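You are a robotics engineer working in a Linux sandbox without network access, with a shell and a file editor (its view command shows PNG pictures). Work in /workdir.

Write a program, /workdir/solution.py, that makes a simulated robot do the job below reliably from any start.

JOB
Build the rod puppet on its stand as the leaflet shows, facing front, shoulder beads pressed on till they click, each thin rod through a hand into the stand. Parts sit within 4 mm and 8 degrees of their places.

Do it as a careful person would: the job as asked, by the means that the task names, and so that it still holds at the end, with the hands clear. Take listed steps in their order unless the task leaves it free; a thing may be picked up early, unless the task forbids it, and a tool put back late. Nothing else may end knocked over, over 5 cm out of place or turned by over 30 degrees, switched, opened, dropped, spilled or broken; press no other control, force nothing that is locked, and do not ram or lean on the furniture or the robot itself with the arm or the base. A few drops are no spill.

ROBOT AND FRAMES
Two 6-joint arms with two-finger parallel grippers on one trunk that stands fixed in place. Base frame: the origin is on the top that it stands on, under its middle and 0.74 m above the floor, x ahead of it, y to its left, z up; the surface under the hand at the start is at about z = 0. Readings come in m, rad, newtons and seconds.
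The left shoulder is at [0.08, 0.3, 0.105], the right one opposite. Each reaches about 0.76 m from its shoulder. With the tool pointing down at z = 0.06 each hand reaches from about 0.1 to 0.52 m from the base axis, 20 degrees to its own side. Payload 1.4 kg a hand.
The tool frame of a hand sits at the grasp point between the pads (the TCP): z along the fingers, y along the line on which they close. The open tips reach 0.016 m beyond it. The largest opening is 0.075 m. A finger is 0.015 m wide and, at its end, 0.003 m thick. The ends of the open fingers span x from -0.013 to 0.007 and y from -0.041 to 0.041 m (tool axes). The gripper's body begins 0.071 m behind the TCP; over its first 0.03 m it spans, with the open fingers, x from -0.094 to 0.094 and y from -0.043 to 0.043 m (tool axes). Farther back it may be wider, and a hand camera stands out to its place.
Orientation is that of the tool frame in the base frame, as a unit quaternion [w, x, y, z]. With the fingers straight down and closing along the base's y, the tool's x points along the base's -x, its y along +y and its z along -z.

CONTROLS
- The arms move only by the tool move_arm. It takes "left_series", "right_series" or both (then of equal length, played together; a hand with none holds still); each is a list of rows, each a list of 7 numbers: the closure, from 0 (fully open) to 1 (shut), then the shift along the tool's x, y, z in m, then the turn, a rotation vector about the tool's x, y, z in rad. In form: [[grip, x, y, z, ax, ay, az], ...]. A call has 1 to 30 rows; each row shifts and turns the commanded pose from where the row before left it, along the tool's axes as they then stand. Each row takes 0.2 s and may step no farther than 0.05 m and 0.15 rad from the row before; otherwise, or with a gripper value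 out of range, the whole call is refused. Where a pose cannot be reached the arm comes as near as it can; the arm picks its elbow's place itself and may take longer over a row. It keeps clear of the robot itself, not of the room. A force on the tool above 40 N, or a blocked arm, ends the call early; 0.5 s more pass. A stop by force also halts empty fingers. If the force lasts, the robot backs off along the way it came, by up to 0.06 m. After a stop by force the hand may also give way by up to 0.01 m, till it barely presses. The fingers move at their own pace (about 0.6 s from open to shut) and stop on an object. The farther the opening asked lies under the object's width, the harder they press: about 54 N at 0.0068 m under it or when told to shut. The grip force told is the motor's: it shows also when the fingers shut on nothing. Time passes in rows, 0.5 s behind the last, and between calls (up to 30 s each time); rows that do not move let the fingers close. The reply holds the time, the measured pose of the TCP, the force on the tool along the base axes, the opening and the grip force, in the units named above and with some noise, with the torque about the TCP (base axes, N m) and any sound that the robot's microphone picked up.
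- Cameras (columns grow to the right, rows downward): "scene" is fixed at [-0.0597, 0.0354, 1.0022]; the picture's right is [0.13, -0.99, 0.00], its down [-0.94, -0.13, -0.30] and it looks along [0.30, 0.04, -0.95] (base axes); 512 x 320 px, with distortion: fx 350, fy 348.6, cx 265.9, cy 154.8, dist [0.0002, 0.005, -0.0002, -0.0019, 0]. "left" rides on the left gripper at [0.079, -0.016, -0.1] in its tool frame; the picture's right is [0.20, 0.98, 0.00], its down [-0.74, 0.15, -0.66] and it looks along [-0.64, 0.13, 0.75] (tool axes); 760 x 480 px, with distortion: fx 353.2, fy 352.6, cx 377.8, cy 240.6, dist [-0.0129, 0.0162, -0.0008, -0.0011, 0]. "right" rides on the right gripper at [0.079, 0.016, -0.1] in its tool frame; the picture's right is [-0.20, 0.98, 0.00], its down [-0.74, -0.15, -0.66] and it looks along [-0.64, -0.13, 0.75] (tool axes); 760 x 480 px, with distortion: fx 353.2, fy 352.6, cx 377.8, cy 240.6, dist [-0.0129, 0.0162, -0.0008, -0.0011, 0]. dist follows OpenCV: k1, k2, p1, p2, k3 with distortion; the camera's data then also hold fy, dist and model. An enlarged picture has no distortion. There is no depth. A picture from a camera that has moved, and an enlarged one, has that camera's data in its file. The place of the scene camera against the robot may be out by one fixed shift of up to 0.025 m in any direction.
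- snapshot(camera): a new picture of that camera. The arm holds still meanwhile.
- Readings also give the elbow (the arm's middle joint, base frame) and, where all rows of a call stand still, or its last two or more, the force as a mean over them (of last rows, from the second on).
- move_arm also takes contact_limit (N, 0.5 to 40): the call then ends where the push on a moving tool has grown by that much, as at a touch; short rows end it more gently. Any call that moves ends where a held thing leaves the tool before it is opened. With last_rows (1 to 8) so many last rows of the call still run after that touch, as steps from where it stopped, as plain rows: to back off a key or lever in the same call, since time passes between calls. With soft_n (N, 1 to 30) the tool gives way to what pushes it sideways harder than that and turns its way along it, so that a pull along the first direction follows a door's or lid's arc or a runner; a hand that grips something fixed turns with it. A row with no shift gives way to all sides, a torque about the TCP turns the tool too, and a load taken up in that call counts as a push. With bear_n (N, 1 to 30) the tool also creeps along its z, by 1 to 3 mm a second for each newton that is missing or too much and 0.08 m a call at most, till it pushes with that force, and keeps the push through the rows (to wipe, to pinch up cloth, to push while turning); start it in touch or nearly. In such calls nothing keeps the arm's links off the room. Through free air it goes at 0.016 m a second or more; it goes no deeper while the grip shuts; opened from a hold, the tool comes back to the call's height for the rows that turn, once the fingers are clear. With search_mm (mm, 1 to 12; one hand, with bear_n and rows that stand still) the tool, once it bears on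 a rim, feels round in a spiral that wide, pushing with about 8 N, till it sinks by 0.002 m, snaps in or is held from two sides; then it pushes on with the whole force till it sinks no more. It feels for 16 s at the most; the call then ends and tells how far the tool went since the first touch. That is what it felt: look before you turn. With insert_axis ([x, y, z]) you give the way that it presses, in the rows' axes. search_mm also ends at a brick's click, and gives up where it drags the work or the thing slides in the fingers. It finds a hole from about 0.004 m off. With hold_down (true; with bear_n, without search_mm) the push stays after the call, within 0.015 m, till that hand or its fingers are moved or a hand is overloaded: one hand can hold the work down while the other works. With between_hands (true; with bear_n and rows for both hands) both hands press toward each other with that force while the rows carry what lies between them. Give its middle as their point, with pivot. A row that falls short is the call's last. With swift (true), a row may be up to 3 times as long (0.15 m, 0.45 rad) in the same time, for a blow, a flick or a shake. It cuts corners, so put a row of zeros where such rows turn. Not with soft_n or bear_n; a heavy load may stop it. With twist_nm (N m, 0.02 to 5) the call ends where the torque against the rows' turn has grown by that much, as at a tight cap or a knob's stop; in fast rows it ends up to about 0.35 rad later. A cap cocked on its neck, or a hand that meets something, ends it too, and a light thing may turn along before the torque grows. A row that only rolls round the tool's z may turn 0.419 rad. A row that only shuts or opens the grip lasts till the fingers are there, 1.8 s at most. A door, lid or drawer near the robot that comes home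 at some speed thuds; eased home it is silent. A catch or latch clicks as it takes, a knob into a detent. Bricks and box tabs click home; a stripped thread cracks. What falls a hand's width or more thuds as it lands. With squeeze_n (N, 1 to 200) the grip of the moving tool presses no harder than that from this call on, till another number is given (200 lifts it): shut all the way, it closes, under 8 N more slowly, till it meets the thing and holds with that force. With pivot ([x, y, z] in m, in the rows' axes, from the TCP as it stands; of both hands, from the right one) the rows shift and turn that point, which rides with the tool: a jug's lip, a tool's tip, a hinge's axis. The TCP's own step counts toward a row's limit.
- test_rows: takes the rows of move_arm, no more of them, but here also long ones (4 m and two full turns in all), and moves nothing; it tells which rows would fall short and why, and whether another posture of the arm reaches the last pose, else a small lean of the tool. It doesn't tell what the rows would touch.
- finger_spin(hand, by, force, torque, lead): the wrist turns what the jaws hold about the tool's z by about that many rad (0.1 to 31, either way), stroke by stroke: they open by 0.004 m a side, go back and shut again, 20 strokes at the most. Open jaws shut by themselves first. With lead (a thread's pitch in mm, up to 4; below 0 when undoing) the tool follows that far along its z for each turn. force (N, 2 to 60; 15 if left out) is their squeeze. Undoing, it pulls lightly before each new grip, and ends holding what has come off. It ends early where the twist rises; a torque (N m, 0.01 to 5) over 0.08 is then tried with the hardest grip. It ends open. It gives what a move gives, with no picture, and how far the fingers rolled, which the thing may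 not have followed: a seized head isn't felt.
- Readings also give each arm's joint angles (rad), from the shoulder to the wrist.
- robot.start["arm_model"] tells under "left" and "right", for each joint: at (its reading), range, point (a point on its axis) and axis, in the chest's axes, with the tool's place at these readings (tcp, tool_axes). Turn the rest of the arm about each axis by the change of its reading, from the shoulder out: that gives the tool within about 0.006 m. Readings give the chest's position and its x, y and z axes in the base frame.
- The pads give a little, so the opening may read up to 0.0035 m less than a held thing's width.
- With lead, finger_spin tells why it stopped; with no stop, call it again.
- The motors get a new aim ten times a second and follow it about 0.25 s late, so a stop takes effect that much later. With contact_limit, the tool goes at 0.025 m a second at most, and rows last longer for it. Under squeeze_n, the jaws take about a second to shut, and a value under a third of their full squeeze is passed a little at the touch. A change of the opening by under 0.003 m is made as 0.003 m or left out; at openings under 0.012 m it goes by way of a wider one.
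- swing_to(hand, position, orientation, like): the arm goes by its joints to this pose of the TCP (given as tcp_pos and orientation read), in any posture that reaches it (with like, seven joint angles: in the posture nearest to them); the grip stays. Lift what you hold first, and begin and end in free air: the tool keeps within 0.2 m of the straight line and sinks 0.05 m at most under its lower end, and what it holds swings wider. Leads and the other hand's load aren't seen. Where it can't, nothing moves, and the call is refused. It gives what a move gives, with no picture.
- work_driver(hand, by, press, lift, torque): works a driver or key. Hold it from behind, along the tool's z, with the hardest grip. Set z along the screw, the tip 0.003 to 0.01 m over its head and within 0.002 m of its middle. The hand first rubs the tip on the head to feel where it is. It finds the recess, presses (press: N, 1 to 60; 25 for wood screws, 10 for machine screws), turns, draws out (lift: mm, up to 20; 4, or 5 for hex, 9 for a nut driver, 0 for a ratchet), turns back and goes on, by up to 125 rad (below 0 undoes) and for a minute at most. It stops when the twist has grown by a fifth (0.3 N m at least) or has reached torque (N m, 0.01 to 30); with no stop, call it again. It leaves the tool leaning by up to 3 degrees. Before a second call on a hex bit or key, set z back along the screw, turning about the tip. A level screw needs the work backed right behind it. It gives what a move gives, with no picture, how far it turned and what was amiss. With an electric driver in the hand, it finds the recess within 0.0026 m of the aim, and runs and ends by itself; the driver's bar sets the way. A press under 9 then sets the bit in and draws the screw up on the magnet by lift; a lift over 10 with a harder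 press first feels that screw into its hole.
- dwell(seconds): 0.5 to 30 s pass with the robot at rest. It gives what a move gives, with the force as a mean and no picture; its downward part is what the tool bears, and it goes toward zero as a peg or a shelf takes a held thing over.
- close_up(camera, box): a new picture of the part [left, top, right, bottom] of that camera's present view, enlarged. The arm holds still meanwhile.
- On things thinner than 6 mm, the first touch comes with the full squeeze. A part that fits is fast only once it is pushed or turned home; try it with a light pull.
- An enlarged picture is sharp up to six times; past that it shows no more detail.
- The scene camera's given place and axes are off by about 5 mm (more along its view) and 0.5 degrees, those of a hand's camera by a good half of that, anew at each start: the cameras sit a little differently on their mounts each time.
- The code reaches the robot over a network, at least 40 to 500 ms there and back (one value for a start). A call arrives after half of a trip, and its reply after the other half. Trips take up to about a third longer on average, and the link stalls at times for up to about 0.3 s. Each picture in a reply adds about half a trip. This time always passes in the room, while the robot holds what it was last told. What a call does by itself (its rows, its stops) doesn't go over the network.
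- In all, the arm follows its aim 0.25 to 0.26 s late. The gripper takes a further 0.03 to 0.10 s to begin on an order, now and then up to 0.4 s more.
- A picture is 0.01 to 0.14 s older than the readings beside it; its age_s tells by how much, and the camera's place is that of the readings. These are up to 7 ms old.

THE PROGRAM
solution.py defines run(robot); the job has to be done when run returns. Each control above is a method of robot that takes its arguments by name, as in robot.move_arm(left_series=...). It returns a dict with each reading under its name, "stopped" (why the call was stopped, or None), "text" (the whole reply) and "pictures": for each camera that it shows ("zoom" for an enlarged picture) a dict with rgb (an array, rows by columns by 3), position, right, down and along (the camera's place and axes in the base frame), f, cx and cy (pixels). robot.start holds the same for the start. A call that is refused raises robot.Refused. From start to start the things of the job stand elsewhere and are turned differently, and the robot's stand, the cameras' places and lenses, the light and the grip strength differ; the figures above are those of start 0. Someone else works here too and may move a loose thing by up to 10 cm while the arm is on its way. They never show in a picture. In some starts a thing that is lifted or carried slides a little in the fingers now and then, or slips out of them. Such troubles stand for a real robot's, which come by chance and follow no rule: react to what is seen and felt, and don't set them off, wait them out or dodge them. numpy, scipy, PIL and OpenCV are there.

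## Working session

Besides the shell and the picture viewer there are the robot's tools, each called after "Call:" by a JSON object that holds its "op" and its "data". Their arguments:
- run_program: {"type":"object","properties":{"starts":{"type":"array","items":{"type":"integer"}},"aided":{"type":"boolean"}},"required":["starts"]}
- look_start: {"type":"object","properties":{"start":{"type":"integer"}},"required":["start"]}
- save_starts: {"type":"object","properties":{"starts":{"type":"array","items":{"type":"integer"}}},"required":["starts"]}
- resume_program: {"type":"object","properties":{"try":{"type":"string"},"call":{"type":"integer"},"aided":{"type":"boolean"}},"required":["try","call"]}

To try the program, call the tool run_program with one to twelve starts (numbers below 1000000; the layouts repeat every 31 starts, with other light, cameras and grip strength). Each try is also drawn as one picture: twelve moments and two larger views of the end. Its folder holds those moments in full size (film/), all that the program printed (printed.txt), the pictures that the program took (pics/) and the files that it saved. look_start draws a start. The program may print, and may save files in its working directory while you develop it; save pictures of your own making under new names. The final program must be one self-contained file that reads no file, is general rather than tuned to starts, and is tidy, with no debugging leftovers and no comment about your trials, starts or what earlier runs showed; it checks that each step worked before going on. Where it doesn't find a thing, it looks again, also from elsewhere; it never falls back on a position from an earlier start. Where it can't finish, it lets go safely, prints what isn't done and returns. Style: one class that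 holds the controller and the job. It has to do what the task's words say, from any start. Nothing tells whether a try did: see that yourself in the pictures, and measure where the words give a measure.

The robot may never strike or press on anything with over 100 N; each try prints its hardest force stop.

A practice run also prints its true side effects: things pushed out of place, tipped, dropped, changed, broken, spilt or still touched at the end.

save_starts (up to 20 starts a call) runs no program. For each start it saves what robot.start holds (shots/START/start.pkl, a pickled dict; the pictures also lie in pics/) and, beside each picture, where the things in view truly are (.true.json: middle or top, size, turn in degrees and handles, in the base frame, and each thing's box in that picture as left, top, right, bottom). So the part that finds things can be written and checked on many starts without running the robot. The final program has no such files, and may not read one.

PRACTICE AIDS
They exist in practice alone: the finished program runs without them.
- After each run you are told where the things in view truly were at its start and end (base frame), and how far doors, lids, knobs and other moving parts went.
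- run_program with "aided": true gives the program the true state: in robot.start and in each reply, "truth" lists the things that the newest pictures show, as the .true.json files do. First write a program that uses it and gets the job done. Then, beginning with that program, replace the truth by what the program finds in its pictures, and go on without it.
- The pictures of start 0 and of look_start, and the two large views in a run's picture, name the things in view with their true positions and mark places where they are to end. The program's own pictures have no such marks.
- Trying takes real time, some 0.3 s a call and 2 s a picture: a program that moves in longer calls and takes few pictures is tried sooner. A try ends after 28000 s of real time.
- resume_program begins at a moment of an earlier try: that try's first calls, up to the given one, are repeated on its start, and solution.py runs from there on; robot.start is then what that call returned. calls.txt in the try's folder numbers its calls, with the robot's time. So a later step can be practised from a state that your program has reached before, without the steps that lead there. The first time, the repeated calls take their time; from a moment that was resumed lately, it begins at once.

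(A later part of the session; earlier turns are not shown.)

```bash
cd /workdir; cat src/d_table.py src/e_finding.py src/f_arm.py
```

```text
# ---------------------------------------------------------------- the table's grain as a map

MAP_LOW, MAP_SIZE = np.array([-250, -850]), np.array([1150, 1700])


def table_colour(views):
    """The logarithm of the table's colour in one camera: the commonest reddish brown that it sees."""
    pixels = np.concatenate([view.rgb[::6, ::6].reshape(-1, 3) for view in views]).astype(float) + 8
    redness = np.log(pixels[:, 0] / pixels[:, 1])
    reddish = np.percentile(redness, 92)
    return np.log(np.median(pixels[np.abs(redness - reddish + 0.04) < 0.09], 0)).astype(np.float32)


def pixel_grid(view, step):
    return np.stack(np.meshgrid(*(np.arange(step / 2 - 0.5, size, step) for size in view.size)), -1)


def likeness(view, pixels, colour):
    return LIKENESS[colour, tone_cells(tones(view, pixels))]


def table_grain(view, steepness):
    """The grain of the bare table in a view, seen from straight above at one cell to the mm, and where it is valid."""
    grid = pixel_grid(view, 4)
    tone, lines = tones(view, grid), sight_lines(view, grid)
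    bare = (np.abs(tone[..., :2]) < 0.14).all(-1) & (np.abs(tone[..., 2] + 0.3) < 0.9) & (lines[..., 2] < -steepness)
    bare = ndimage.median_filter(bare, 3)
    if bare.sum() < 50:
        return None
    cells = np.clip(on_level(view, grid[bare])[:, :2] - MAP_LOW, 0, MAP_SIZE).astype(int)
    low, size = cells.min(0), np.ptp(cells, axis=0)
    if size.min() < 40:
        return None
    lens = np.array([[view.f, 0, view.centre[0]], [0, view.f, view.centre[1]], [0, 0, 1]])
    warp = lens @ invert(view.pose)[:3] @ np.c_[[0, 1, 0, 0], [1, 0, 0, 0], [*(low + MAP_LOW), 0, 1]]
    level, valid = (cv2.warpPerspective(image, warp, tuple(size[::-1].tolist()), flags=cv2.WARP_INVERSE_MAP | cv2.INTER_LINEAR)
                    for image in (np.log(view.rgb[..., 1] + np.float32(8)), cv2.resize(bare.astype(np.float32), view.size)))
    valid = (valid > 0.8).astype(np.float32)
    fine, coarse = (cv2.GaussianBlur(level * valid, (0, 0), s) / (cv2.GaussianBlur(valid, (0, 0), s) + 1e-6) for s in (0.8, 5))
    return Record(grain=np.clip(fine - coarse, -0.08, 0.08) * valid, valid=valid > 0, low=low,
                  window=tuple(slice(a, a + n) for a, n in zip(low, size)))


def extend_map(chart, view, steepness):
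    seen = table_grain(view, steepness)
    if seen:
        np.copyto(chart[seen.window], seen.grain, where=chart[seen.window] == 0)


def match_grain(view, chart, reach, half=16):
    """Pixels of the view and the places on the map whose grain they show."""
    seen, pixels, places = table_grain(view, 0.36), [], []
    if not seen:
        return np.zeros((0, 2)), np.zeros((0, 3))
    whole = cv2.blur((seen.valid & (chart[seen.window] != 0)).astype(np.float32), (2 * half + 1,) * 2,
                     borderType=cv2.BORDER_CONSTANT) > 0.98
    cells = np.unique((on_level(view, pixel_grid(view, 36 if reach > 10 else 22)).reshape(-1, 3)[:, :2] - MAP_LOW) // 14, axis=0)
    cells = 14 * cells.astype(int)
    wide = half + reach
    cells = cells[np.all((cells >= np.maximum(seen.low, wide)) & (cells < np.minimum(seen.low + whole.shape, MAP_SIZE - wide)), 1)]
    for cell in cells[whole[tuple((cells - seen.low).T)]]:
        (i, j), (k, m) = cell, cell - seen.low
        scores = cv2.matchTemplate(chart[i - wide:i + wide + 1, j - wide:j + wide + 1],
                                   seen.grain[k - half:k + half + 1, m - half:m + half + 1], cv2.TM_CCOEFF_NORMED)
        a, b = np.unravel_index(scores.argmax(), scores.shape)
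        top = scores[max(a - 1, 0):a + 2, max(b - 1, 0):b + 2]
        if top.shape != (3, 3) or top[1, 1] < 0.55:
            continue
        mixed = (top[0, 2] + top[2, 0] - top[0, 0] - top[2, 2]) / 4
        bend = np.array([[2 * top[1, 1] - top[0, 1] - top[2, 1], mixed], [mixed, 2 * top[1, 1] - top[1, 0] - top[1, 2]]])
        if np.linalg.eigvalsh(bend)[0] > 0.01:
            between = np.linalg.solve(bend, [top[2, 1] - top[0, 1], top[1, 2] - top[1, 0]]) / 2
            pixels.append(project(view, [*(cell + MAP_LOW), 0]))
            places.append([*(cell + MAP_LOW + (a, b) - reach + between), 0])
    return np.reshape(pixels, (-1, 2)), np.reshape(places, (-1, 3))


def solve_view(view, prior, spread):
    """Sets a view's pose, and its doubt, from its matches with the map. Gives the matches' errors in pixels."""
    def errors(step):
        view.pose = prior @ from_step(step)
        return (project(view, view.places) - view.pixels).ravel()

    step, belief = to_step(invert(prior) @ view.pose), np.linalg.inv(doubt_of(spread, 0.3 * spread))
    for width in (8, 3, 1.2, 0.7, 0.7):
        gaps = errors(step)
        slopes = np.array([errors(step + 1e-5 * unit_step) - gaps for unit_step in np.eye(6)]) / 1e-5
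        weighted = slopes * np.repeat(1 / (1 + (length(gaps.reshape(-1, 2)) / width) ** 2) ** 2, 2) / 0.4 ** 2
        view.doubt = np.linalg.inv(belief + weighted @ slopes.T)
        step = step - view.doubt @ (belief @ step + weighted @ gaps)
    return errors(step).reshape(-1, 2)


def locate_view(view, chart, reaches):
    """Corrects the pose of a hand camera's view by the table's grain. Tells whether that worked."""
    prior = view.pose
    for reach in reaches:
        view.pixels, view.places = match_grain(view, chart, reach)
        if len(view.pixels) >= 8:
            flat = on_level(view, view.pixels)[:, :2]
            agreed = cv2.findHomography(flat, view.places[:, :2], cv2.RANSAC, 0.7 + reach / 25)[1][:, 0] > 0
            view.pixels, view.places = view.pixels[agreed], view.places[agreed]
        if len(view.pixels) >= 8 and reach > 10:
            start = view.pose
            def errors(step):
                view.pose = start @ from_step(step)
                return np.r_[(project(view, view.places) - view.pixels).ravel(), step[:3] / 10]
            errors(least_squares(errors, np.zeros(6)).x)
        if len(view.pixels) < 8 or (length(solve_view(view, prior, reaches[0] / 5)) < 0.8 + reach / 25).sum() < 8:
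            view.pose = prior
            return False
    return True
# ---------------------------------------------------------------- finding things on the table

TABLE_MIDDLE, TABLE_REACH = np.array([300, 0]), np.array([400, 720])


def level_map(views, grid, colour, height):
    """How much the views agree that a colour lies at this height over each place of the grid."""
    points = np.dstack([grid, np.full(grid.shape[:2], height)]).astype(np.float32)
    total, count = np.zeros(grid.shape[:2]), np.full(grid.shape[:2], 0.2)
    for view in views:
        pixels = project(view, points)
        shown = inside(view, pixels)
        if shown.any():
            window = ndimage.find_objects(shown.astype(int))[0]
            shown = shown[window] * sample(view.unhidden, pixels[window] / 8 - 0.44)
            total[window] += shown * likeness(view, pixels[window], colour)
            count[window] += shown
    return (total / count).astype(np.float32)


def likely_poses(kind, rest, views, middle, reach, count, cell=3):
    """Poses, about a middle, at which the colours seen from above suit a thing that rests in the given way."""
    form = SHAPES[kind]
    grid = middle + np.stack(np.meshgrid(*(np.arange(-r, r, cell) for r in reach), indexing="ij"), -1)
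    half = int((length(apply(rest, form.middle)[:2]) + form.radius + 20) / cell)
    eye = 1e4 * UP
    lines = unit(np.c_[np.indices((2 * half + 1,) * 2).reshape(2, -1).T * cell - half * cell, np.zeros((2 * half + 1) ** 2)] - eye)
    depth, colours, _ = (a.reshape(2 * half + 1, -1) for a in hit_things([thing_at(kind, rest)], eye, lines))
    layers = []
    for colour in set(colours.ravel()) - {NOTHING, BORE}:
        patch = (colours == colour).astype(np.float32)
        if patch.sum() > 0.05 * (colours != NOTHING).sum():
            ring = cv2.dilate(patch, cv2.getStructuringElement(cv2.MORPH_ELLIPSE, (11, 11))) - patch
            layers.append((level_map(views, grid, colour, eye[2] - np.median(depth[patch > 0])),
                           patch / patch.sum() - 0.7 * ring / ring.sum()))
    yaws = np.arange(0, 360, 360 if kind in ROUND and abs(rest[2, 2]) > 0.99 else 5)
    best, turn = np.full(grid.shape[:2], -np.inf), np.zeros(grid.shape[:2])
    for yaw in yaws:
        spin = cv2.getRotationMatrix2D((half, half), float(yaw), 1)
        score = sum(cv2.filter2D(level, -1, cv2.warpAffine(kernel, spin, kernel.shape)) for level, kernel in layers)
        best, turn = np.maximum(score, best), np.where(score > best, np.radians(yaw), turn)
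    peaks = np.argwhere((best == ndimage.maximum_filter(best, 7)) & (best > 0.1))
    peaks = sorted(map(tuple, peaks), key=lambda peak: -best[peak])[:count]
    return [upright(*grid[peak], turn[peak]) @ rest for peak in peaks]


def best_views(views, point, count):
    """The views that show a point largest."""
    def size(view):
        pixel = project(view, point)
        return inside(view, pixel, 12) * sample(view.unhidden, pixel[None, None] / 8)[0, 0] * view.f / length(point - view.pose[:3, 3])

    return [view for view in sorted(views, key=size, reverse=True)[:count] if size(view) > 0]


def sliding_doubt(thing, slide, turn):
    """The doubt of a thing that rests on the table."""
    tip = 0.05 if abs(thing.pose[2, 2]) > 0.999 else 2.5
    return doubt_of((slide, slide, 0.2 + tip / 3), (tip, tip, turn), pose(thing.pose[:3, :3].T, thing.shape.middle))


def contents(holder, names):
    """The named parts, where their holder bears them."""
    return {name: thing_at(STEPS[name].kind, holder.pose @ shift(at), doubt_of(1, 2))
            for name, at in HOLDERS.get(holder.kind, {}).items() if name in names}


def try_pose(kind, frame, views, things, inside_it=()):
    """The thing fitted near a pose on the table, turned whichever way suits the views best, with its merit."""
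    views, trials = best_views(views, apply(frame, SHAPES[kind].middle), 5), []
    turns = 1 if kind in ROUND or frame[2, 2] < 0.99 else 8 if kind == "head" else 2
    for yaw in np.arange(turns) * 2 * np.pi / turns:
        thing = thing_at(kind, frame @ upright(0, 0, yaw))
        prior = thing.pose, sliding_doubt(thing, 12 if kind in HOLDERS else 3, 15 if kind == "head" else 5)
        thing.doubt = prior[1]
        trials.append((search(thing, views, things, rounds=5), thing, prior))
    trials = sorted(trials, key=lambda trial: -trial[0])[:2]
    for _, thing, prior in trials:
        thing.doubt = prior[1] / 4
        search(thing, views, things)
        refine([thing], views, things, [prior])
        parts = list(contents(thing, inside_it).values())
        fit(parts, views, [thing, *things])
        thing.merit = np.mean([t.support for t in [thing, *parts]]) * colour_match(thing, views, things + parts)
        thing.merit *= min(thing.shown / 60, 1)
    return max((thing for _, thing, _ in trials), key=lambda thing: thing.merit)


def chest_mark(torso, views, things):
    """Above zero where the views show the gold V on the side taken for the torso's front, below zero otherwise."""
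    total = 0.0
    for view in views:
        eye = view.pose[:3, 3]
        facing = unit(eye - middle_of(torso)) @ torso.pose[:3, 0]
        points = apply(torso.pose, list(itertools.product([13.5 * np.sign(facing)], range(-8, 9, 2), range(18, 43, 2))))
        pixels = project(view, points)
        shown = inside(view, pixels) & (hit_things([torso, *things, *view.robot], eye, unit(points - eye))[2] == 0)
        if abs(facing) > 0.35 and shown.mean() > 0.7 and view.f > 0.7 * length(eye - points[0]):
            redness = tones(view, pixels[None, shown])[0, :, 0]
            total += facing * np.clip((np.ptp(np.percentile(redness, [15, 92])) - 0.35) / 0.15, -1, 1)
    return total
# ---------------------------------------------------------------- the arms

# Joints, as counted here: azimuth, shoulder, elbow, wrist pitch, wrist yaw, roll.
SIDES = {"left": 1, "right": -1}
JOINT_LOW = np.array([-2.5, -1.53, 0.45, -1.53, -1.53, -2.05])
JOINT_HIGH = np.array([2.5, 2.05, 3.0, 1.53, 1.53, 2.05])
UPPER_ARM, FOREARM, FOREARM_BEND, WRIST = 264.0, 252.24, 0.24017, 74.3
WRIST_TO_TOOL = np.array([44.0, 0.0, 166.0])
STIFFNESS = np.array([80, 80, 80, 10, 10, 10]) * 1e3
FRICTION = np.array([2.8, 8.5, 0.2, 10.2, 9.0, 6.8]) * 1e-3
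LOAD_FRICTION = np.array([0, 1.33, 2.5, 6.0, 8.0, 0]) * 1e-3
SAG = np.array([0, 0.5, 0.65, 1.0, 11.0, 0]) * 1e-3
STOPPING_ERROR = np.array([1.4, 1.8, 2.4, 3.0, 2.2, 2.2]) * 1e-3
WIDEST = 75.0
FINGERTIP = np.array([6.5, 1.5, 16.0])
PAD = np.array([1.0, 0.0, 9.0])
# Sections through a finger: z, least x, thickness. Its edge on the camera's side is at x = 7.5.
FINGER = np.array([(16, -6, 3.4), (-10, -28, 7.2), (-17, -35, 8.5), (-41, -62, 18), (-56, -95, 24), (-68, -95, 24)])


def arm_base(side):
    return np.array([60.0, 300.0 * SIDES[side], 105.0])


def joint_turn(angles, axis, then=(0, 0, 0)):
    """Poses that turn by the angles about x, y or z and then step along the turned axes."""
    frames = np.tile(np.eye(4), (*np.shape(angles), 1, 1))
    i, j = (axis + 1) % 3, (axis + 2) % 3
    frames[..., i, i] = frames[..., j, j] = np.cos(angles)
    frames[..., j, i], frames[..., i, j] = np.sin(angles), -np.sin(angles)
    frames[..., :3, 3] = frames[..., :3, :3] @ np.asarray(then, float)
    return frames


def link_frames(side, joints):
    """Frames at the elbow, at the forearm's end, at the wrist's middle and at the tool."""
    q = np.moveaxis(joints, -1, 0)
    elbow = shift(arm_base(side)) @ joint_turn(q[0], 2, (20, 0, 0)) @ joint_turn(q[1], 1, UPPER_ARM * UP)
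    forearm = elbow @ joint_turn(q[2] - FOREARM_BEND, 1, FOREARM * UP)
    wrist = forearm @ joint_turn(q[3] + FOREARM_BEND, 1, WRIST * UP)
    return elbow, forearm, wrist, wrist @ joint_turn(-q[4], 0) @ joint_turn(q[5], 2, WRIST_TO_TOOL)


def solve_joints(side, tools):
    """The joint angles for tool poses; not a number where they are out of reach."""
    wrist = tools[..., :3, 3] - tools[..., :3, :3] @ WRIST_TO_TOOL - arm_base(side)
    azimuth = np.arctan2(wrist[..., 1], wrist[..., 0])
    turn = joint_turn(-azimuth, 2) @ tools
    slant = np.arctan2(turn[..., 0, 2], turn[..., 2, 2]) % (2 * np.pi)
    out, up = length(wrist[..., :2]) - 20 - WRIST * np.sin(slant), wrist[..., 2] - WRIST * np.cos(slant)
    with np.errstate(invalid="ignore"):
        bend = np.arccos((out ** 2 + up ** 2 - UPPER_ARM ** 2 - FOREARM ** 2) / (2 * UPPER_ARM * FOREARM))
    shoulder = np.arctan2(out, up) - np.arctan2(FOREARM * np.sin(bend), UPPER_ARM + FOREARM * np.cos(bend))
    return np.stack([azimuth, shoulder, bend + FOREARM_BEND, slant - shoulder - bend - FOREARM_BEND,
                     np.arcsin(np.clip(turn[..., 1, 2], -1, 1)), np.arctan2(turn[..., 1, 0], turn[..., 1, 1])], -1)


def joint_room(joints):
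    """How far the tightest joint is from its limit."""
    return np.nan_to_num(np.minimum(joints - JOINT_LOW, JOINT_HIGH - joints), nan=-1).min(-1)


def tool_at(arm, joints):
    """Where the tool truly is, on the table's map, when the joints read so."""
    return arm.footing @ link_frames(arm.side, joints + arm.offsets)[3]


def joints_for(arm, tools):
    return solve_joints(arm.side, invert(arm.footing) @ tools) - arm.offsets


def point_slopes(arm, joints, point):
    """How a point of the tool shifts and turns, along the map's axes, as each joint turns: a column to a joint."""
    frames = tool_at(arm, joints + 1e-5 * np.eye(7, 6)) @ shift(point)
    turns = Rotation.from_matrix(frames[:6, :3, :3] @ frames[6, :3, :3].T).as_rotvec()
    return np.c_[frames[:6, :3, 3] - frames[6, :3, 3], turns].T / 1e-5


def joint_lags(arm, joints):
    """How far each joint's command must lead it: in the mean, and more than that in the direction of its motion."""
    frames = link_frames(arm.side, joints + 1e-5 * np.eye(7, 6))
    energy = 2 * frames[0][:, 2, 3] + frames[1][:, 2, 3] + 1.3 * (frames[3] @ [-40, 0, -120, 1])[:, 2]
    load = (energy[6] - energy[:6]) * 1e3
    return arm.bias - SAG * load, FRICTION + LOAD_FRICTION * np.abs(load)


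def sparing_change(arm, change, point):
    """A change of the joints that does much the same for a point of the tool, but leaves some of them stuck."""
    slopes = point_slopes(arm, arm.joints + change, point) * np.c_[[1, 1, 0.5, 60, 60, 40]]
    sets = np.array(list(itertools.product([0, 1], repeat=6)))
    options = np.linalg.pinv(slopes * sets[:, None]) @ slopes @ change
    errors = length((options - change) @ slopes.T) ** 2 + sets @ (length(slopes.T) * STOPPING_ERROR) ** 2
    return options[errors.argmin()]


def calibrate(arm):
    """Fits an arm's footing, joint offsets and camera mount to its located views. Gives the weighted errors."""
    spread = np.r_[15, 15, 4, np.full(3, 0.02), np.full(6, 0.05), np.full(3, arm.mount_spread), np.full(3, 0.006)]
    joints, unseen, weights = (np.array(column) for column in zip(*(
        (s.joints, invert(s.pose), np.linalg.cholesky(np.linalg.inv(s.doubt + doubt_of(0.4, 0.12))).T) for s in arm.sightings)))

    def errors(values):
        arm.calibration, actual, foot = values, values * spread, shift(arm_base(arm.side) * [1, 1, 0])
        arm.footing = foot @ from_step(actual[:6]) @ invert(foot)
        arm.offsets, arm.mount = actual[6:12], arm.given_mount @ from_step(actual[12:])
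        gaps = unseen @ tool_at(arm, joints) @ arm.mount
        gaps = np.c_[gaps[:, :3, 3], Rotation.from_matrix(gaps[:, :3, :3]).as_rotvec()]
        return np.r_[(weights @ gaps[..., None]).ravel(), values]

    return errors(least_squares(errors, arm.calibration, loss="soft_l1", f_scale=2, ftol=1e-4).x)


def find_fingertips(views, mount, opening):
    """The camera's mount, shifted so that the open fingers' tips lie where its views show them, or None."""
    view = Record(**{**vars(views[0]), "pose": mount})
    tips = np.array([(FINGERTIP + [0, opening / 2, 0]) * [1, side, 1] for side in (-1, 1)])
    found = []
    for tip in tips:
        ahead = unit(project(view, tip) - project(view, tip - 10 * UP))
        steps = np.arange(-40, 40, 0.25)
        grid = project(view, tip) + steps[:, None, None] * ahead + steps[:, None] * ahead[::-1] * [1, -1]
        redness = np.percentile([sample(v.rgb, grid).astype(float) @ [1, 0, -1] for v in views], 75, axis=0)
        blobs = ndimage.label(redness < (np.percentile(redness[:40], 8) + np.median(redness[-100:])) / 2)[0]
        rows, columns = np.nonzero(blobs == 1 + np.bincount(blobs[0], minlength=2)[1:].argmax())
        if not len(rows):
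            return None
        found.append(grid[rows.max(), int(round(columns[rows > rows.max() - 10].mean()))])

    def errors(offset):
        view.pose = shift(offset) @ mount
        return (project(view, tips) - found).ravel()

    result = least_squares(errors, np.zeros(3))
    return shift(result.x) @ mount if np.abs(result.fun).max() < 2.5 and length(result.x) < 14 else None
```

```bash
cd /workdir; cat src/g_planning.py src/h_choosing.py
```

```text
# ---------------------------------------------------------------- keeping clear

def beads_along(start, end, radius, count):
    return [(*place, radius) for place in np.linspace(start, end, count)]


# Balls (x, y, z, radius) that cover the links, in the frames that link_frames gives.
LINK_BALLS = [np.array(balls) for balls in (
    beads_along((0, 0, -150), (0, 0, -50), 45, 3) + [(0, 0, 0, 55)],
    beads_along((-45, 0, -215), (-8, 0, -50), 48, 4) + [(0, 0, 0, 48)],
    [(-15, 0, -35, 45), (-25, 0, 0, 48)],
    [ball for y in (-35, -12, 12, 35) for ball in beads_along((-84, y, -78), (-6, y, -78), 18, 4)]
    + beads_along((-44, 0, -115), (-44, 0, -185), 36, 3) + [(-84, 0, -102, 20)] + beads_along((0, 0, -124), (64, 0, -118), 15, 4))]


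def finger_balls():
    balls = []
    for z in (14, 10, 5, -1, -8, -16, -25, -35, -46, -58):
        least, thickness = (np.interp(-z, -FINGER[:, 0], column) for column in FINGER.T[1:])
        radius = thickness / 2
        balls += beads_along((least + radius, radius, z), (7.5 - radius, radius, z), radius, 4 if z > 0 else 6)
    return np.array(balls)


FINGER_BALLS = finger_balls()


def hand_balls(side, opening):
    finger = FINGER_BALLS + [0, opening / 2, 0, 0]
    return np.r_[finger, finger * [1, -1, 1, 1], LINK_BALLS[3], [(87, -17 * SIDES[side], -114, 23)]]


def thing_balls(thing):
    points = line_points(thing.shape, np.array([500.0, 0, 0]), 9)[0]
    return points[np.unique(points // 7, axis=0, return_index=True)[1]]


@functools.lru_cache(64)
def hand_shape(side, opening):
    fingers = [block([(x, way * (opening / 2 + y), z) for z, least, thick in FINGER[first:last] for x in (least, 7.5)
                      for y in (0, thick)], GREY) for way in (-1, 1) for first, last in ((0, 3), (2, 4), (3, 6))]
    camera = -17 * SIDES[side]
    return shape(lathe([(29, -90, GREY), (29, -200, GREY), (0, -200)], (-44, 0, 0))
                 + limb((-16, 0, -125), (85, camera, -120), 9, 9, [(0, GREY)]),
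                 [*fingers, box((-96, 7), (-48, 48), (-90, -61), GREY), box((-95, -72), (-20, 20), (-111, -90), GREY),
                  box((76, 100), (camera - 13, camera + 13), (-127, -109), GREY)])


LINK_SHAPES = [shape([cone for *at, radius in balls for cone in ball(at, radius - 4, GREY)]) for balls in LINK_BALLS[:3]]
TURRET = shape(lathe([(58, 0, GREY), (45, 20, GREY), (58, 110, GREY), (40, 160, GREY), (0, 160)]))
MAST = shape(lathe([(58, 0, GREY), (58, 15, GREY), (35, 60, GREY), (35, 1000)]))


def arm_things(arm, joints, opening):
    """An arm as things that hide, or stand in the way of, others. The last is its hand."""
    frames = link_frames(arm.side, joints + arm.offsets)
    return [Record(shape=form, pose=arm.footing @ frame, berth=12)
            for form, frame in zip([*LINK_SHAPES, hand_shape(arm.side, round(opening))], frames)]


def clearance(centres, radii, things, enough):
    """For each row of balls, the least gap to the things and to the table, counted up to what is enough."""
    gaps = np.minimum((centres[..., 2] - radii).min(1), enough)
    for thing in things:
        sizes = radii + getattr(thing, "berth", 0)
        squares = ((centres - apply(thing.pose, thing.shape.middle)) ** 2).sum(2)
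        rows, columns = np.nonzero(squares < (thing.shape.radius + sizes + enough) ** 2)
        if len(rows):
            found = gap_to_shape(thing.shape, apply(invert(thing.pose), centres[rows, columns]))
            np.minimum.at(gaps, rows, found - sizes[columns])
    return gaps


def too_folded(arm, elbows, centres, balls):
    """For each posture, whether the hand's balls come so near its own upper arm or base that the robot would stop."""
    local = (centres - elbows[:, None, :3, 3]) @ elbows[:, :3, :3]
    local[..., 2] -= np.clip(local[..., 2], -UPPER_ARM, 0)
    outward = centres - apply(arm.footing, arm_base(arm.side) * [1, 1, 0])
    to_plate = length(outward - np.clip(outward, (0, -85, 20), (0, 85, 20))) + np.maximum(balls[:, 2] + 60, 0)
    return (np.min([length(local), length(outward - 75 * UP) - 15, to_plate], 0) - balls[:, 3]).min(1) < 54


def arm_clearance(arm, joints, opening, things, enough, load=(), flare=0.0):
    """The least gap of an arm, and of its load's points (tool frame), in each posture.

    With a flare, the arm counts as thicker by that share of the distance from its fingertips."""
    hand = np.r_[hand_balls(arm.side, 0), np.c_[np.reshape(load, (-1, 3)), np.ones(len(load))]]
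    groups, frames = [*LINK_BALLS[:3], hand], arm.footing @ np.array(link_frames(arm.side, joints + arm.offsets))
    centres = [balls[:, :3] @ frame[:, :3, :3].transpose(0, 2, 1) + frame[:, None, :3, 3]
               for balls, frame in zip(groups, frames)]
    spread = np.outer(opening, np.repeat([0.5, -0.5], len(FINGER_BALLS)))
    centres[3][:, :2 * len(FINGER_BALLS)] += spread[..., None] * frames[3][:, None, :3, 1]
    far = np.r_[np.full(sum(map(len, LINK_BALLS[:3])), 200), length((hand[:, :3] - PAD)[:, ::2]) - 10]
    radii = np.concatenate(groups)[:, 3] + flare * np.maximum(far, 0)
    gaps = clearance(np.concatenate(centres, 1), radii, things, enough)
    return np.where(too_folded(arm, frames[0], centres[3], hand), np.minimum(gaps, -5), gaps)


JOINT_LEVER = np.array([400, 400, 350, 250, 200, 130])


def between(start, end, stride):
    """Postures from just after the start to the end, such that no point moves much more than a stride."""
    count = int(np.ceil(max(length((end - start) * JOINT_LEVER) / stride, 1)))
    return np.linspace(start, end, count + 1)[1:]


def find_way(start, goal, gap_of, wanted=28):
    """Postures that lead from start to goal with a good gap to everything, or None."""
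    ends = np.array([start, goal])
    end_gaps = gap_of(ends, wanted)

    def free_steps(a, b):
        path = between(a, b, 12)
        needed = (end_gaps - 3 + 0.12 * length((path[:, None] - ends) * JOINT_LEVER)).min(1)
        blocked = np.flatnonzero(gap_of(path, wanted) < np.minimum(needed, wanted - 3))
        return (path[:max(blocked[0] - 1, 0)], False) if len(blocked) else (path, True)

    def grow(tree, towards):
        branch = min(tree, key=lambda branch: length((branch[-1] - towards) * JOINT_LEVER))
        steps, arrived = free_steps(branch[-1], towards)
        if len(steps):
            tree.append([*branch, steps[-1]])
        return len(steps), arrived

    if free_steps(start, goal)[1]:
        return [goal]
    chance, trees, ways = np.random.default_rng(0), ([[start]], [[goal]]), []
    for turn in range(600):
        near = ends[turn % 2] + chance.random() ** 2 * (ends[1 - turn % 2] - ends[turn % 2])
        near = near + (chance.normal(size=6) * 70 - [0, 90, 30, 0, 0, 0]) / JOINT_LEVER * chance.uniform(0.3, 1 + turn / 200)
        if grow(trees[turn % 2], np.clip(near, JOINT_LOW + 0.06, JOINT_HIGH - 0.06))[0]:
            if grow(trees[1 - turn % 2], trees[turn % 2][-1][-1])[1]:
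                ways.append(trees[0][-1] + trees[1][-1][-2::-1])
        if len(ways) >= 3:
            break
    if not ways:
        return None
    way = min(ways, key=lambda way: length(np.diff(way, axis=0) * JOINT_LEVER).sum())
    short = [start]
    while len(way) > 1:
        way = way[next(k for k in range(len(way) - 1, 0, -1) if k == 1 or free_steps(way[0], way[k])[1]):]
        short.append(way[0])
    return short[1:]
# ---------------------------------------------------------------- choosing grips and viewpoints

def hold(at, width, closing=(0,), cost=0.0):
    """A way to hold a thing: the pads' middle, the width there, and the lines of closing in degrees from its x."""
    return Record(at=np.array(at, float), width=width, closing=closing, cost=cost)


def arm_holds(side):
    return [hold((0, 0, 12.5), 15.5, (-15, 0, 15)), hold((0, 0, 13.5), 15.5, (-30, 30), 0.7),
            hold(HAND_RING * [1, side, 1] - 2 * UP, 13.5, (75, 90, 105), 2.5)]


HOLDS = {
    "main rod": [hold((0, 0, z), 12) for z in (150, 164, 178)],
    "thin rod": [hold((0, 0, 120), 12)],
    "skirt": [hold((0, 0, z), 58 - 0.27 * z) for z in (48, 58, 68)],
    "sash": [hold((0, 0, 11.5), 39)],
    "torso": [hold((0, 0, 38), 29), hold((0, 0, 45), 64, (90,), 1)]
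             + [hold((0, y, 45), 6, range(-60, 61, 15), 1.5) for y in (-29, 29)],
    "red arm": arm_holds(-1),
    "blue arm": arm_holds(1),
    "bead": [hold((0, 0, 13), 14)],
    "collar": [hold((0, 0, 11), 34)],
    "head": [hold((0, 0, 71.5), 10, range(0, 180, 15))],
    "crown": [hold((0, 0, 11.5), 37)],
}
SPINS = np.array([upright(0, 0, yaw) for yaw in np.radians(np.arange(0, 360, 10))])
HOVER = 18


def height_of(kind):
    return SHAPES[kind].rims[:, 2].max()


def approach_height(kind):
    return max(height_of(kind) - HOLDS[kind][0].at[2] + 30, 40)


def tool_holding(at, closing, tilt):
    """The tool's pose with its pads at a point; a tilt below zero puts the camera under the hand."""
    turn = rotation(UP * np.radians(closing + 90)) @ rotation([0, -np.radians(tilt), 0]) * [1, -1, -1]
    return pose(turn, at) @ shift(-PAD)


def grip_table(rows):
    return np.rec.array(rows, dtype=[("tool", float, (4, 4)), ("width", float), ("cost", float)])


@functools.cache
def grips_of(kind):
    """The tool poses, in a thing's frame, with which a hand may hold it; the width and awkwardness of each."""
    rows = []
    for way in HOLDS[kind]:
        balls = np.concatenate([hand_balls(side, way.width + spare) for side, spare in zip(SIDES, (3, 12))])
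        margins = balls[:, 3] + 0.08 * np.maximum(-balls[:, 2], 0)
        for closing, half, tilt in itertools.product(way.closing, [0] if kind in ROUND else [0, 180], range(-72, 37, 6)):
            tool = tool_holding(way.at, closing + half, tilt)
            if (gap_to_shape(SHAPES[kind], apply(tool, balls[:, :3])) - np.where(balls[:, 2] > -60, balls[:, 3], margins)).min() > 0.2:
                rows.append((tool, way.width, way.cost + (tilt / 60) ** 2))
    return grip_table(rows)


def opening_for(width):
    """How far the fingers stand apart on their way to and from a grip of this width."""
    return np.minimum(width + np.where(width < 8, 12, 16), WIDEST)


def stroke_costs(arm, tools, openings, rise, things):
    """How awkward it is to move the tool straight up from each pose and back; infinite where that cannot be done."""
    joints = np.array([joints_for(arm, shift(height * UP) @ tools) for height in np.linspace(0, rise, 2 + int(rise / 45))])
    room = joint_room(joints).min(0)
    far = length(tools[:, :2, 3] - arm_base(arm.side)[:2])
    costs = np.where(room > 0.07, 0.25 / np.clip(room, 0.07, 0.5) + (far / 450) ** 2, np.inf)
    for trouble in arm.shunned:
        costs += 4 * (np.abs(joints - trouble).max(2) < 0.25).any(0)
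    for postures, flare, price in [*((postures, 0.04, np.inf) for postures in joints), (joints[0], 0.12, 1.5)]:
        left = np.flatnonzero(np.isfinite(costs))
        for some in np.array_split(left, len(left) // 300 + 1):
            costs[some] += np.where(arm_clearance(arm, postures[some], openings[some], things, 2, flare=flare) > 0.7, 0, price)
    return costs


def best_strokes(arm, kind, frames, grips, rise, things):
    """For a thing in each of some poses, held with each grip: the least cost, and its pose spun to give that."""
    spun = np.asarray(frames)[:, None] @ (SPINS if kind in ROUND else SPINS[:1])
    tools = spun[:, :, None] @ grips.tool
    level, costs = np.abs(tools[..., 2, 1]) < 0.12, np.full(tools.shape[:3], np.inf)
    costs[level] = stroke_costs(arm, tools[level], (opening_for(grips.width) * level)[level], rise, things)
    return Record(costs=costs.min(1), poses=spun[np.arange(len(spun))[:, None], costs.argmin(1)])


def viewpoints(arm, point, things, steepness, chance, count=5000):
    """Postures, well clear of the things, in which an arm's camera faces a point. The nearest come first."""
    back = chance.normal(size=(count, 3))
    back[:, 2] = steepness * np.abs(back[:, 2])
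    along, distance = -unit(back), np.sort(chance.uniform(140, 520, count))
    right = unit(np.cross(along, chance.normal(size=(count, 3))))
    cameras = np.tile(np.eye(4), (count, 1, 1))
    aside = rotation(chance.uniform((-0.36, -0.4, 0), (0, 0.4, 0), (count, 3)))
    cameras[:, :3, :3] = np.stack([right, np.cross(along, right), along], -1) @ aside
    cameras[:, :3, 3] = point - along * distance[:, None]
    joints = joints_for(arm, cameras @ invert(arm.mount))
    joints = joints[joint_room(joints) > 0.12]
    return joints[arm_clearance(arm, joints, WIDEST, things, 46) > 45]


def edge_knowledge(thing, view, things, point, reach):
    """The inverse covariance of a thing's place, as its edges near a point would give it in a view."""
    edges = visible_edges(thing, view, [other for other in [*things, *view.robot] if other is not thing])
    normals = edges.normals[length(edges.points - point) < reach]
    floor = np.hypot(0.1, 0.4 * length(point - view.pose[:3, 3]) / view.f)
    return np.linalg.inv(np.linalg.inv(normals.T @ normals / 0.6 ** 2 + 1e-4 * np.eye(3)) + floor ** 2 * np.eye(3))


def vagueness(knowledge):
    """How uncertain the places of some things are against each other, in mm; their heights count less."""
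    return np.sqrt(np.diag(np.linalg.inv(knowledge + np.eye(3) / 9).sum(0)) @ [1, 1, 0.2])
```

```bash
cd /workdir; sed -n 1,380p src/k_job.py
```

```text
# ---------------------------------------------------------------- the job

# High postures of the left arm, close to its base, from which its camera overlooks the table.
LOOKOUTS = np.array([(-0.38, -0.5, 1.7, 1.45, 0, 0), (-0.65, -0.3, 1.7, 1.4, 0.5, 1.8), (-0.7, -0.3, 1.6, 1.45, 0.1, 0.7),
                     (-0.2, -0.5, 1.7, 1.4, 0.3, -1.8), (-0.1, -0.5, 1.7, 1.4, -0.3, -1.9), (-0.4, -0.3, 1.5, 1.4, -0.4, -1.7),
                     (-0.7, -0.3, 1.6, 1.4, -0.3, -1.6)])
FOLDED = np.array([0, -0.6, 1.75, 1.45, 0, 0])
LOOSE_PARTS = ["skirt", "torso", "head", "crown", "sash", "collar", "first bead", "second bead"]
DETOUR = 3


class Setback(Exception):
    """A step did not work as it should."""


class NoWay(Setback):
    """An arm cannot get where it should; it has not moved."""


class Missing(Setback):
    """A thing is not where it was taken to be."""


def turned_to(frame, yaw):
    """A nearly upright frame, spun about its own axis to face this way."""
    return frame @ upright(0, 0, yaw - yaw_of(frame))


def entry_height(name):
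    """How far above its seat a part first meets the puppet."""
    return 108 if name in THREADED_ARMS else STEPS[name].depth


class PuppetBuilder:
    def __init__(self, robot):
        self.robot = robot
        self.things, self.room, self.balance = {}, [Record(shape=MAST, pose=np.eye(4), berth=15)], {}
        self.chart, self.chance = np.zeros(MAP_SIZE, np.float32), np.random.default_rng(0)
        self.stored, self.built = {name for parts in HOLDERS.values() for name in parts}, []
        self.arms = [Record(side=side, footing=np.eye(4), offsets=np.zeros(6), calibration=np.zeros(18), mount_spread=4,
                            sightings=[], closure=0.0, held=None, lost=True, bias=np.zeros(6), shunned=[])
                     for side in SIDES]
        self.clicked = False
        self.take_readings(robot.start)
        for arm in self.arms:
            arm.lens = pinhole(robot.start["pictures"][arm.side])
            arm.mount = arm.given_mount = invert(arm.tool) @ arm.lens.pose
            arm.command, arm.lookouts = arm.joints, LOOKOUTS * np.where([1, 0, 0, 0, 1, 1], SIDES[arm.side], 1)
        self.scene = self.view_of("scene", robot.start["pictures"]["scene"])
        self.scene.error = 0.5

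    # ------------------------------------------------------------ moving

    def take_readings(self, reply):
        for arm in self.arms:
            w, x, y, z = reply[arm.side + "_orientation"]
            tool = pose(Rotation.from_quat([x, y, z, w]).as_matrix(), 1000 * np.array(reply[arm.side + "_tcp_pos"]))
            arm.joints = solve_joints(arm.side, tool)
            arm.tool, arm.opening = tool_at(arm, arm.joints), 1000 * reply[arm.side + "_opening"]
            if arm.held:
                arm.held.pose = arm.tool @ arm.grip
        self.clicked |= any(sound in reply["text"].partition("heard:")[2] for sound in ("snap", "click"))
        return reply

    def other(self, arm):
        return self.arms[arm is self.arms[0]]

    def play(self, arm, postures, slack=0.12):
        """Commands the postures in turn, each in as few rows as will do."""
        path = np.array([arm.command, *postures])
        tools = link_frames(arm.side, path)[3]
        steps = np.array([to_step(invert(a) @ b) for a, b in zip(tools, tools[1:])])
        splits = 1 + np.maximum(length(steps[:, :3]) / 48, length(steps[:, 3:]) / 0.145).astype(int)
        path = [joints for a, b, count in zip(path, path[1:], splits) for joints in np.linspace(a, b, count + 1)[1:]]
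        for first in range(0, len(path), 30):
            part = np.array([arm.command, *path[first:first + 30]])
            tools = link_frames(arm.side, part)[3]
            rows = [[arm.closure, *(to_step(invert(a) @ b) / [1000, 1000, 1000, 1, 1, 1]).tolist()]
                    for a, b in zip(tools, tools[1:])]
            reply = self.take_readings(self.robot.move_arm(**{arm.side + "_series": rows}))
            arm.command = part[-1]
            if reply["stopped"] or "out of reach" in reply["text"] or np.abs(arm.command - arm.joints).max() > slack:
                arm.command, arm.lost = arm.joints, True
                arm.shunned.append(arm.joints)
                raise Setback(f"the {arm.side} arm was stopped")

    def regain(self, arm):
        """Makes the commanded pose known again, for the rows build on it."""
        tool, q, sign = link_frames(arm.side, arm.joints)[3], arm.joints, SIDES[arm.side]
        x, y, z, w = Rotation.from_matrix(tool[:3, :3]).as_quat()
        like = np.array([-sign * q[0], q[1], 0, q[2], q[3], sign * q[4] + np.pi / 2, -sign * q[5]])
        try:
            self.take_readings(self.robot.swing_to(hand=arm.side, position=(tool[:3, 3] / 1000).tolist(),
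                                                   orientation=[w, x, y, z], like=like.tolist()))
            arm.command, arm.lost, arm.bias = q, False, np.zeros(6)
        except self.robot.Refused:
            pass

    def sweep(self, arm, corners, stride=45):
        """Moves by the joints through the postures, easing in and out."""
        corners = np.array([arm.command, *corners])
        far = np.r_[0, np.cumsum(length(np.diff(corners, axis=0) * np.maximum(JOINT_LEVER, 330)))]
        count = int(np.ceil(far[-1] / stride)) + 4
        paces = np.minimum(np.minimum(np.arange(count) + 1, count - np.arange(count)) / 4, 1)
        self.play(arm, [[np.interp(there, far, angles) for angles in corners.T]
                        for there in np.cumsum([*paces, 0]) / paces.sum() * far[-1]])
        arm.bias = 0.7 * arm.bias

    def glide(self, arm, tool, pace=5.0, learning=0.3):
        """Moves the tool on a straight line, leading each joint by the lag that its friction causes."""
        start, step = arm.joints, to_step(invert(arm.tool) @ tool)
        shares = np.linspace(0, 1, 2 + int(max(length(step[:3]), 150 * length(step[3:])) / pace))
        path = joints_for(arm, np.array([arm.tool @ from_step(step * share) for share in shares]))
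        if joint_room(path).min() < min(-0.02, joint_room(start) - 0.005):
            raise NoWay(f"the {arm.side} arm does not reach that far")
        change = path[-1] - start
        path += np.outer(shares, sparing_change(arm, change, arm.grip[:3, 3] if arm.held else PAD) - change)
        lag, friction = joint_lags(arm, path[-1])
        speeds = np.diff(path, axis=0) * (np.ptp(path, axis=0) > 0.001)
        leads = lag + np.sign(speeds) * friction
        commands = path[1:] + leads + 0.19 * np.clip(speeds, -0.02, 0.02)
        self.play(arm, [start + (lag + 3 * leads[0]) / 4, *commands, commands[-1]])
        arm.bias = arm.bias + learning * np.clip(path[-1] - arm.joints, -0.008, 0.008) * (speeds[-1] != 0)

    def around(self, *left_out):
        return self.room + [thing for thing in self.things.values() if all(thing is not other for other in left_out)]

    def obstacles(self, arm, *left_out):
        other = self.other(arm)
        return self.around(arm.held, *left_out) + [other.turret] + arm_things(other, other.joints, other.opening)

    def travel(self, arm, goal, also=()):
        """Takes an arm to a posture by a way that keeps clear of everything."""
        things = self.obstacles(arm) + list(also)
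        load = apply(arm.grip, thing_balls(arm.held)) if arm.held else ()
        way = find_way(arm.joints, goal, lambda joints, enough: arm_clearance(arm, joints, arm.opening, things, enough, load))
        if way is None:
            raise NoWay(f"the {arm.side} arm finds no clear way")
        lag, friction = joint_lags(arm, goal)
        self.sweep(arm, [*way[:-1], goal + lag + friction * np.tanh((goal - [arm.joints, *way][-2]) / 0.02)])

    def park_both(self):
        """Takes both arms to their places of rest, whichever can go first."""
        for arm in self.arms + self.arms[:1]:
            with contextlib.suppress(NoWay):
                if np.abs(arm.joints - arm.rest).max() > 0.05:
                    self.travel(arm, arm.rest)
                if arm.lost:
                    self.regain(arm)

    def open_to(self, arm, opening):
        arm.closure = float(np.clip(1 - opening / WIDEST, 0, 1))
        self.play(arm, [arm.joints + joint_lags(arm, arm.joints)[0]] * 3)

    # ------------------------------------------------------------ seeing

    def view_of(self, camera, picture):
        view = pinhole(picture)
        view.camera, view.postures = camera, [(arm.joints, arm.opening) for arm in self.arms]
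        view.balance = self.balance[camera] if camera in self.balance else table_colour([view])
        return view

    def add_robot(self, view):
        """Notes in a view what the robot itself hides."""
        view.robot = self.room[:1]
        for arm, posture in zip(self.arms, view.postures):
            view.robot += arm_things(arm, *posture)
            if arm.side == view.camera:
                view.robot[-1].pose = view.pose @ invert(arm.mount)
        grid = pixel_grid(view, 8)
        hidden = hit_things(view.robot, view.pose[:3, 3], sight_lines(view, grid).reshape(-1, 3))[2] >= 0
        view.unhidden = 1 - hidden.reshape(grid.shape[:2]).astype(np.float32)
        return view

    def locate(self, arm, view):
        """Places a hand camera's view by the table's grain where that shows, else by the arm's joints."""
        view.pose = tool_at(arm, view.joints) @ arm.mount
        view.located = locate_view(view, self.chart, (8, 3) if len(arm.sightings) > 6 else (70, 10, 3))
        view.error = 0.3 if view.located else 1.2
        if view.located:
            view.sighting = Record(**{**vars(view), "rgb": None})
            arm.sightings.append(view.sighting)
            calibrate(arm)
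            self.trim(arm, view)

    def trim(self, arm, view):
        """Takes out what is left of the tool's error near a located view, as far as that view can be trusted."""
        tool = invert(arm.mount)[:3, 3]
        slopes = view.pose[:3, :3] @ np.c_[np.eye(3), np.cross(np.eye(3), tool).T]
        trust = np.linalg.inv(np.eye(3) + slopes @ view.doubt @ slopes.T / 0.4 ** 2)
        arm.footing = shift(trust @ (apply(view.pose, tool) - tool_at(arm, view.joints)[:3, 3])) @ arm.footing
        arm.tool = tool_at(arm, arm.joints)

    def snapshot(self, arm):
        view = self.view_of(arm.side, self.robot.snapshot(camera=arm.side)["pictures"][arm.side])
        view.joints = arm.joints
        self.locate(arm, view)
        return self.add_robot(view)

    def enlarge(self, view, pixel, zoom):
        half = np.array(view.size) / zoom / 2
        pixel = np.clip(pixel, half, view.size - half)
        reply = self.robot.close_up(camera=view.camera, box=[int(round(v)) for v in (*(pixel - half), *(pixel + half))])
        part = self.view_of(view.camera, reply["pictures"]["zoom"])
        part.pose, part.error = view.pose, view.error
        return self.add_robot(part)

    def scan_table(self):
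        """Enlarged views of the scene camera that together cover the table before the robot."""
        self.scene.rgb = self.robot.snapshot(camera="scene")["pictures"]["scene"]["rgb"]
        zoom = np.clip(1.2 * length(self.scene.pose[:3, 3] - (300, 0, 0)) / self.scene.f, 2, 6)
        grid = pixel_grid(self.scene, 2)
        near = (np.abs(on_level(self.scene, grid)[..., :2] - TABLE_MIDDLE) < TABLE_REACH).all(-1)
        pixels = grid[ndimage.binary_opening(near & (likeness(self.scene, grid, TABLE) > 0.3))]
        tile = 0.96 * np.array(self.scene.size) / zoom
        tiles, counts = np.unique((pixels - pixels.min(0)) // tile, axis=0, return_counts=True)
        return [self.enlarge(self.scene, pixels.min(0) + (index + 0.5) * tile, zoom)
                for index in tiles[counts * 4 > 0.06 * tile.prod()]]

    def level_scene(self):
        """Corrects the scene camera's tilt and height, so that the hands' views agree best with its map."""
        given = self.scene.pose
        sightings = [(s, s.pose, on_level(s, s.pixels), project(self.scene, s.places))
                     for arm in self.arms for s in arm.sightings]

        def errors(change):
            tilt = rotation([change[0] / 1000, change[1] / 1000, 0])
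            self.scene.pose, gaps = pose(tilt @ given[:3, :3], given[:3, 3] + change[2] * UP), [change / 10]
            for sighting, first, places, pixels in sightings:
                sighting.places = on_level(self.scene, pixels)
                sighting.pose = shift((sighting.places - places).mean(0)) @ first
                gaps.append(np.arcsinh(solve_view(sighting, sighting.pose, 30).ravel() / 0.4))
            return np.concatenate(gaps + [calibrate(arm) for arm in self.arms if arm.sightings])

        change = np.zeros(3)
        for _ in range(2):
            gaps = errors(change)
            change -= np.linalg.lstsq(np.array([errors(change + step) - gaps for step in 2 * np.eye(3)]).T / 2, gaps)[0]
        errors(change)

    def survey(self):
        """Raises both arms, maps the table and calibrates the arms against that map. Gives the views."""
        for arm in self.arms:
            self.sweep(arm, [arm.joints - [0, 0.6, 0, 0, 0, 0]])
            self.regain(arm)
            self.sweep(arm, arm.lookouts[:1])
        tiles, views = self.scan_table(), []
        self.balance["scene"] = table_colour(tiles)
        for tile in tiles:
            tile.balance = self.balance["scene"]
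            extend_map(self.chart, tile, 0.3)
        for arm in self.arms:
            seen = []
            for lookout in np.roll(arm.lookouts, -1, 0):
                self.sweep(arm, [lookout])
                seen.append(self.snapshot(arm))
            self.balance[arm.side] = table_colour(seen)
            mount = find_fingertips(seen, arm.given_mount, arm.opening)
            if mount is not None:
                arm.given_mount, arm.mount_spread = mount, 0.1
            views += [(arm, view) for view in seen]
        self.level_scene()
        self.chart[:] = 0
        for tile in tiles:
            tile.pose = self.scene.pose
            extend_map(self.chart, tile, 0.3)
        views.sort(key=lambda entry: -len(entry[1].pixels) * entry[1].located)
        for arm, view in 2 * views:
            view.balance = self.balance[arm.side]
            if view.located:
                arm.sightings = [s for s in arm.sightings if s is not view.sighting]
            self.locate(arm, view)
            if view.located:
                extend_map(self.chart, view, 0.6)
        if min(len(arm.sightings) for arm in self.arms) < 3:
            raise Setback("a hand's camera does not find its place on the table")
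        return [self.add_robot(view) for view in tiles + [view for _, view in views]]

    def outlook(self, camera, postures, point, reach):
        """What an enlarged picture of a point's surroundings would be like, with the arms in these postures."""
        robot = [part for arm, joints in zip(self.arms, postures) for part in arm_things(arm, joints, arm.opening)]
        view = Record(**{**vars(self.scene), "robot": robot})
        for arm, joints in zip(self.arms, postures):
            if arm.side == camera:
                vars(view).update(vars(arm.lens), camera=camera, error=1.2, pose=tool_at(arm, joints) @ arm.mount)
        zoom = np.clip(view.size[1] / (2 * reach) * length(point - view.pose[:3, 3]) / view.f, 1.5, 6)
        half = np.array(view.size) / zoom / 2
        pixel = np.clip(project(view, point), half, view.size - half)
        return Record(**{**vars(view), "f": view.f * zoom, "centre": (view.centre - pixel + half) * zoom,
                         "order": (view, pixel, zoom)})

    def observe(self, things, point, reach, wanted, scouts, also=()):
        """Enlarged views that show the things near a point well enough. The scouts may move to get them."""
        others, views, known = self.around(), [], np.zeros((len(things), 3, 3))

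        def option(camera, joints=None):
            postures = [joints if arm.side == camera and joints is not None else arm.joints for arm in self.arms]
            view = self.outlook(camera, postures, point, reach)
            gain = np.array([edge_knowledge(thing, view, others, point, 0.8 * reach) for thing in things])
            return Record(camera=camera, joints=joints, order=view.order, gain=gain)

        def take(choice):
            views.append(self.enlarge(*choice.order))
            known[:] += choice.gain

        for choice in sorted(map(option, [*SIDES, "scene"]), key=lambda choice: vagueness(choice.gain)):
            if vagueness(known) > 0.6 * wanted and vagueness(known + choice.gain) < 0.88 * vagueness(known):
                take(choice)
        for _ in range(2):
            if vagueness(known) < wanted:
                break
            choices = []
            for arm in scouts:
                postures = viewpoints(arm, point, self.obstacles(arm) + list(also), 0.7, self.chance)
                choices += [(arm, option(arm.side, joints)) for joints in postures[:120:2 * len(scouts)]]
            choices.sort(key=lambda entry: vagueness(known + entry[1].gain) + 0.01 * length(entry[1].joints - entry[0].joints))
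            for arm, choice in choices[:4]:
                with contextlib.suppress(NoWay):
                    self.travel(arm, choice.joints)
                    take(option(arm.side))
                    break
        return views

    # ------------------------------------------------------------ finding

    def free_room(self, places):
        """How far places on the table lie from everything known, and from the border of the working area."""
        points = np.c_[np.reshape(places, (-1, 2)), np.full(len(places), 10)]
        things = self.around() + [arm.turret for arm in self.arms]
        gaps = np.min([gap_to_shape(thing.shape, apply(invert(thing.pose), points)) for thing in things], 0)
        if "stand" not in self.things:
            return np.minimum(gaps, 350 - length(points[:, :2] - TABLE_MIDDLE))
        local = apply(invert(self.things["stand"].pose), points)[:, :2]
        return np.minimum(gaps, np.minimum(local - WORK_LOW, WORK_HIGH - local).min(1))

    def find(self, name, views):
        """Looks for a thing on the table in the views and notes it. Gives the likeliest fit, good enough or not."""
        kind, others, best = STEPS[name].kind if name in STEPS else name, self.around(), None
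        enough = 0.22 if name in STEPS else 0.4
        frames = likely_poses(kind, np.eye(4), views, TABLE_MIDDLE, TABLE_REACH, 60)
        rooms = self.free_room([frame[:2, 3] for frame in frames])
        for frame in [frame for frame, room in zip(frames, rooms) if room > 5][:4 if name in STEPS else 10]:
            trial = try_pose(kind, frame, views, others, self.stored)
            best = trial if not best or trial.merit > best.merit else best
            if best.merit > enough + 0.12:
                break
        if best and best.merit > enough:
            self.things[name], parts = best, contents(best, self.stored)
            self.things.update(parts)
            fit(list(parts.values()), best_views(views, middle_of(best), 6), self.around())
        return best

    def lay_out_room(self, views):
        """Finds the stand, notes what is fixed around it, and picks a place of rest for each arm."""
        for arm in self.arms:
            arm.turret = Record(shape=TURRET, pose=arm.footing @ shift(arm_base(arm.side) * [1, 1, 0]))
        self.seek(["stand"], views)
        stand = self.things["stand"].pose
        self.room += [Record(shape=shape([], [solid]), pose=stand) for solid in SURROUNDINGS]
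        self.room.append(thing_at("leaflet", stand @ shift(LEAFLET_FOOT)))
        for arm in self.arms:
            postures = FOLDED + np.outer(np.linspace(-1.3, 1.3, 27), np.eye(6)[0])
            far = np.minimum(length(tool_at(arm, postures)[:, :2, 3] - stand[:2, 3]), 280)
            gaps = arm_clearance(arm, postures, WIDEST, self.room, 50)
            arm.rest = postures[np.argmax(far + 10 * gaps - 60 * np.abs(postures[:, 0]))]

    def explore(self, views, hunches):
        """New views, from high up, of the places of the hunches, or else of what the views so far show least."""
        points = np.array(list(itertools.product(range(0, 660, 30), range(-690, 700, 30), [10])), float)
        near = np.min([length(points - arm_base(side)) for side in SIDES], 0) < 560
        points = np.array(hunches) if hunches else points[near & (self.free_room(points[:, :2]) > 10)]
        others = self.around()

        def shown(view):
            lines = points - view.pose[:3, 3]
            free = hit_things(others + view.robot, view.pose[:3, 3], unit(lines))[0] > length(lines)
            return free * inside(view, project(view, points), 15) * np.minimum(view.f / length(lines), 1.2) ** 2

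        need = np.exp(-sum(map(shown, views), np.zeros(len(points))))
        tallest = 70 if "main rod" in self.things else 180
```

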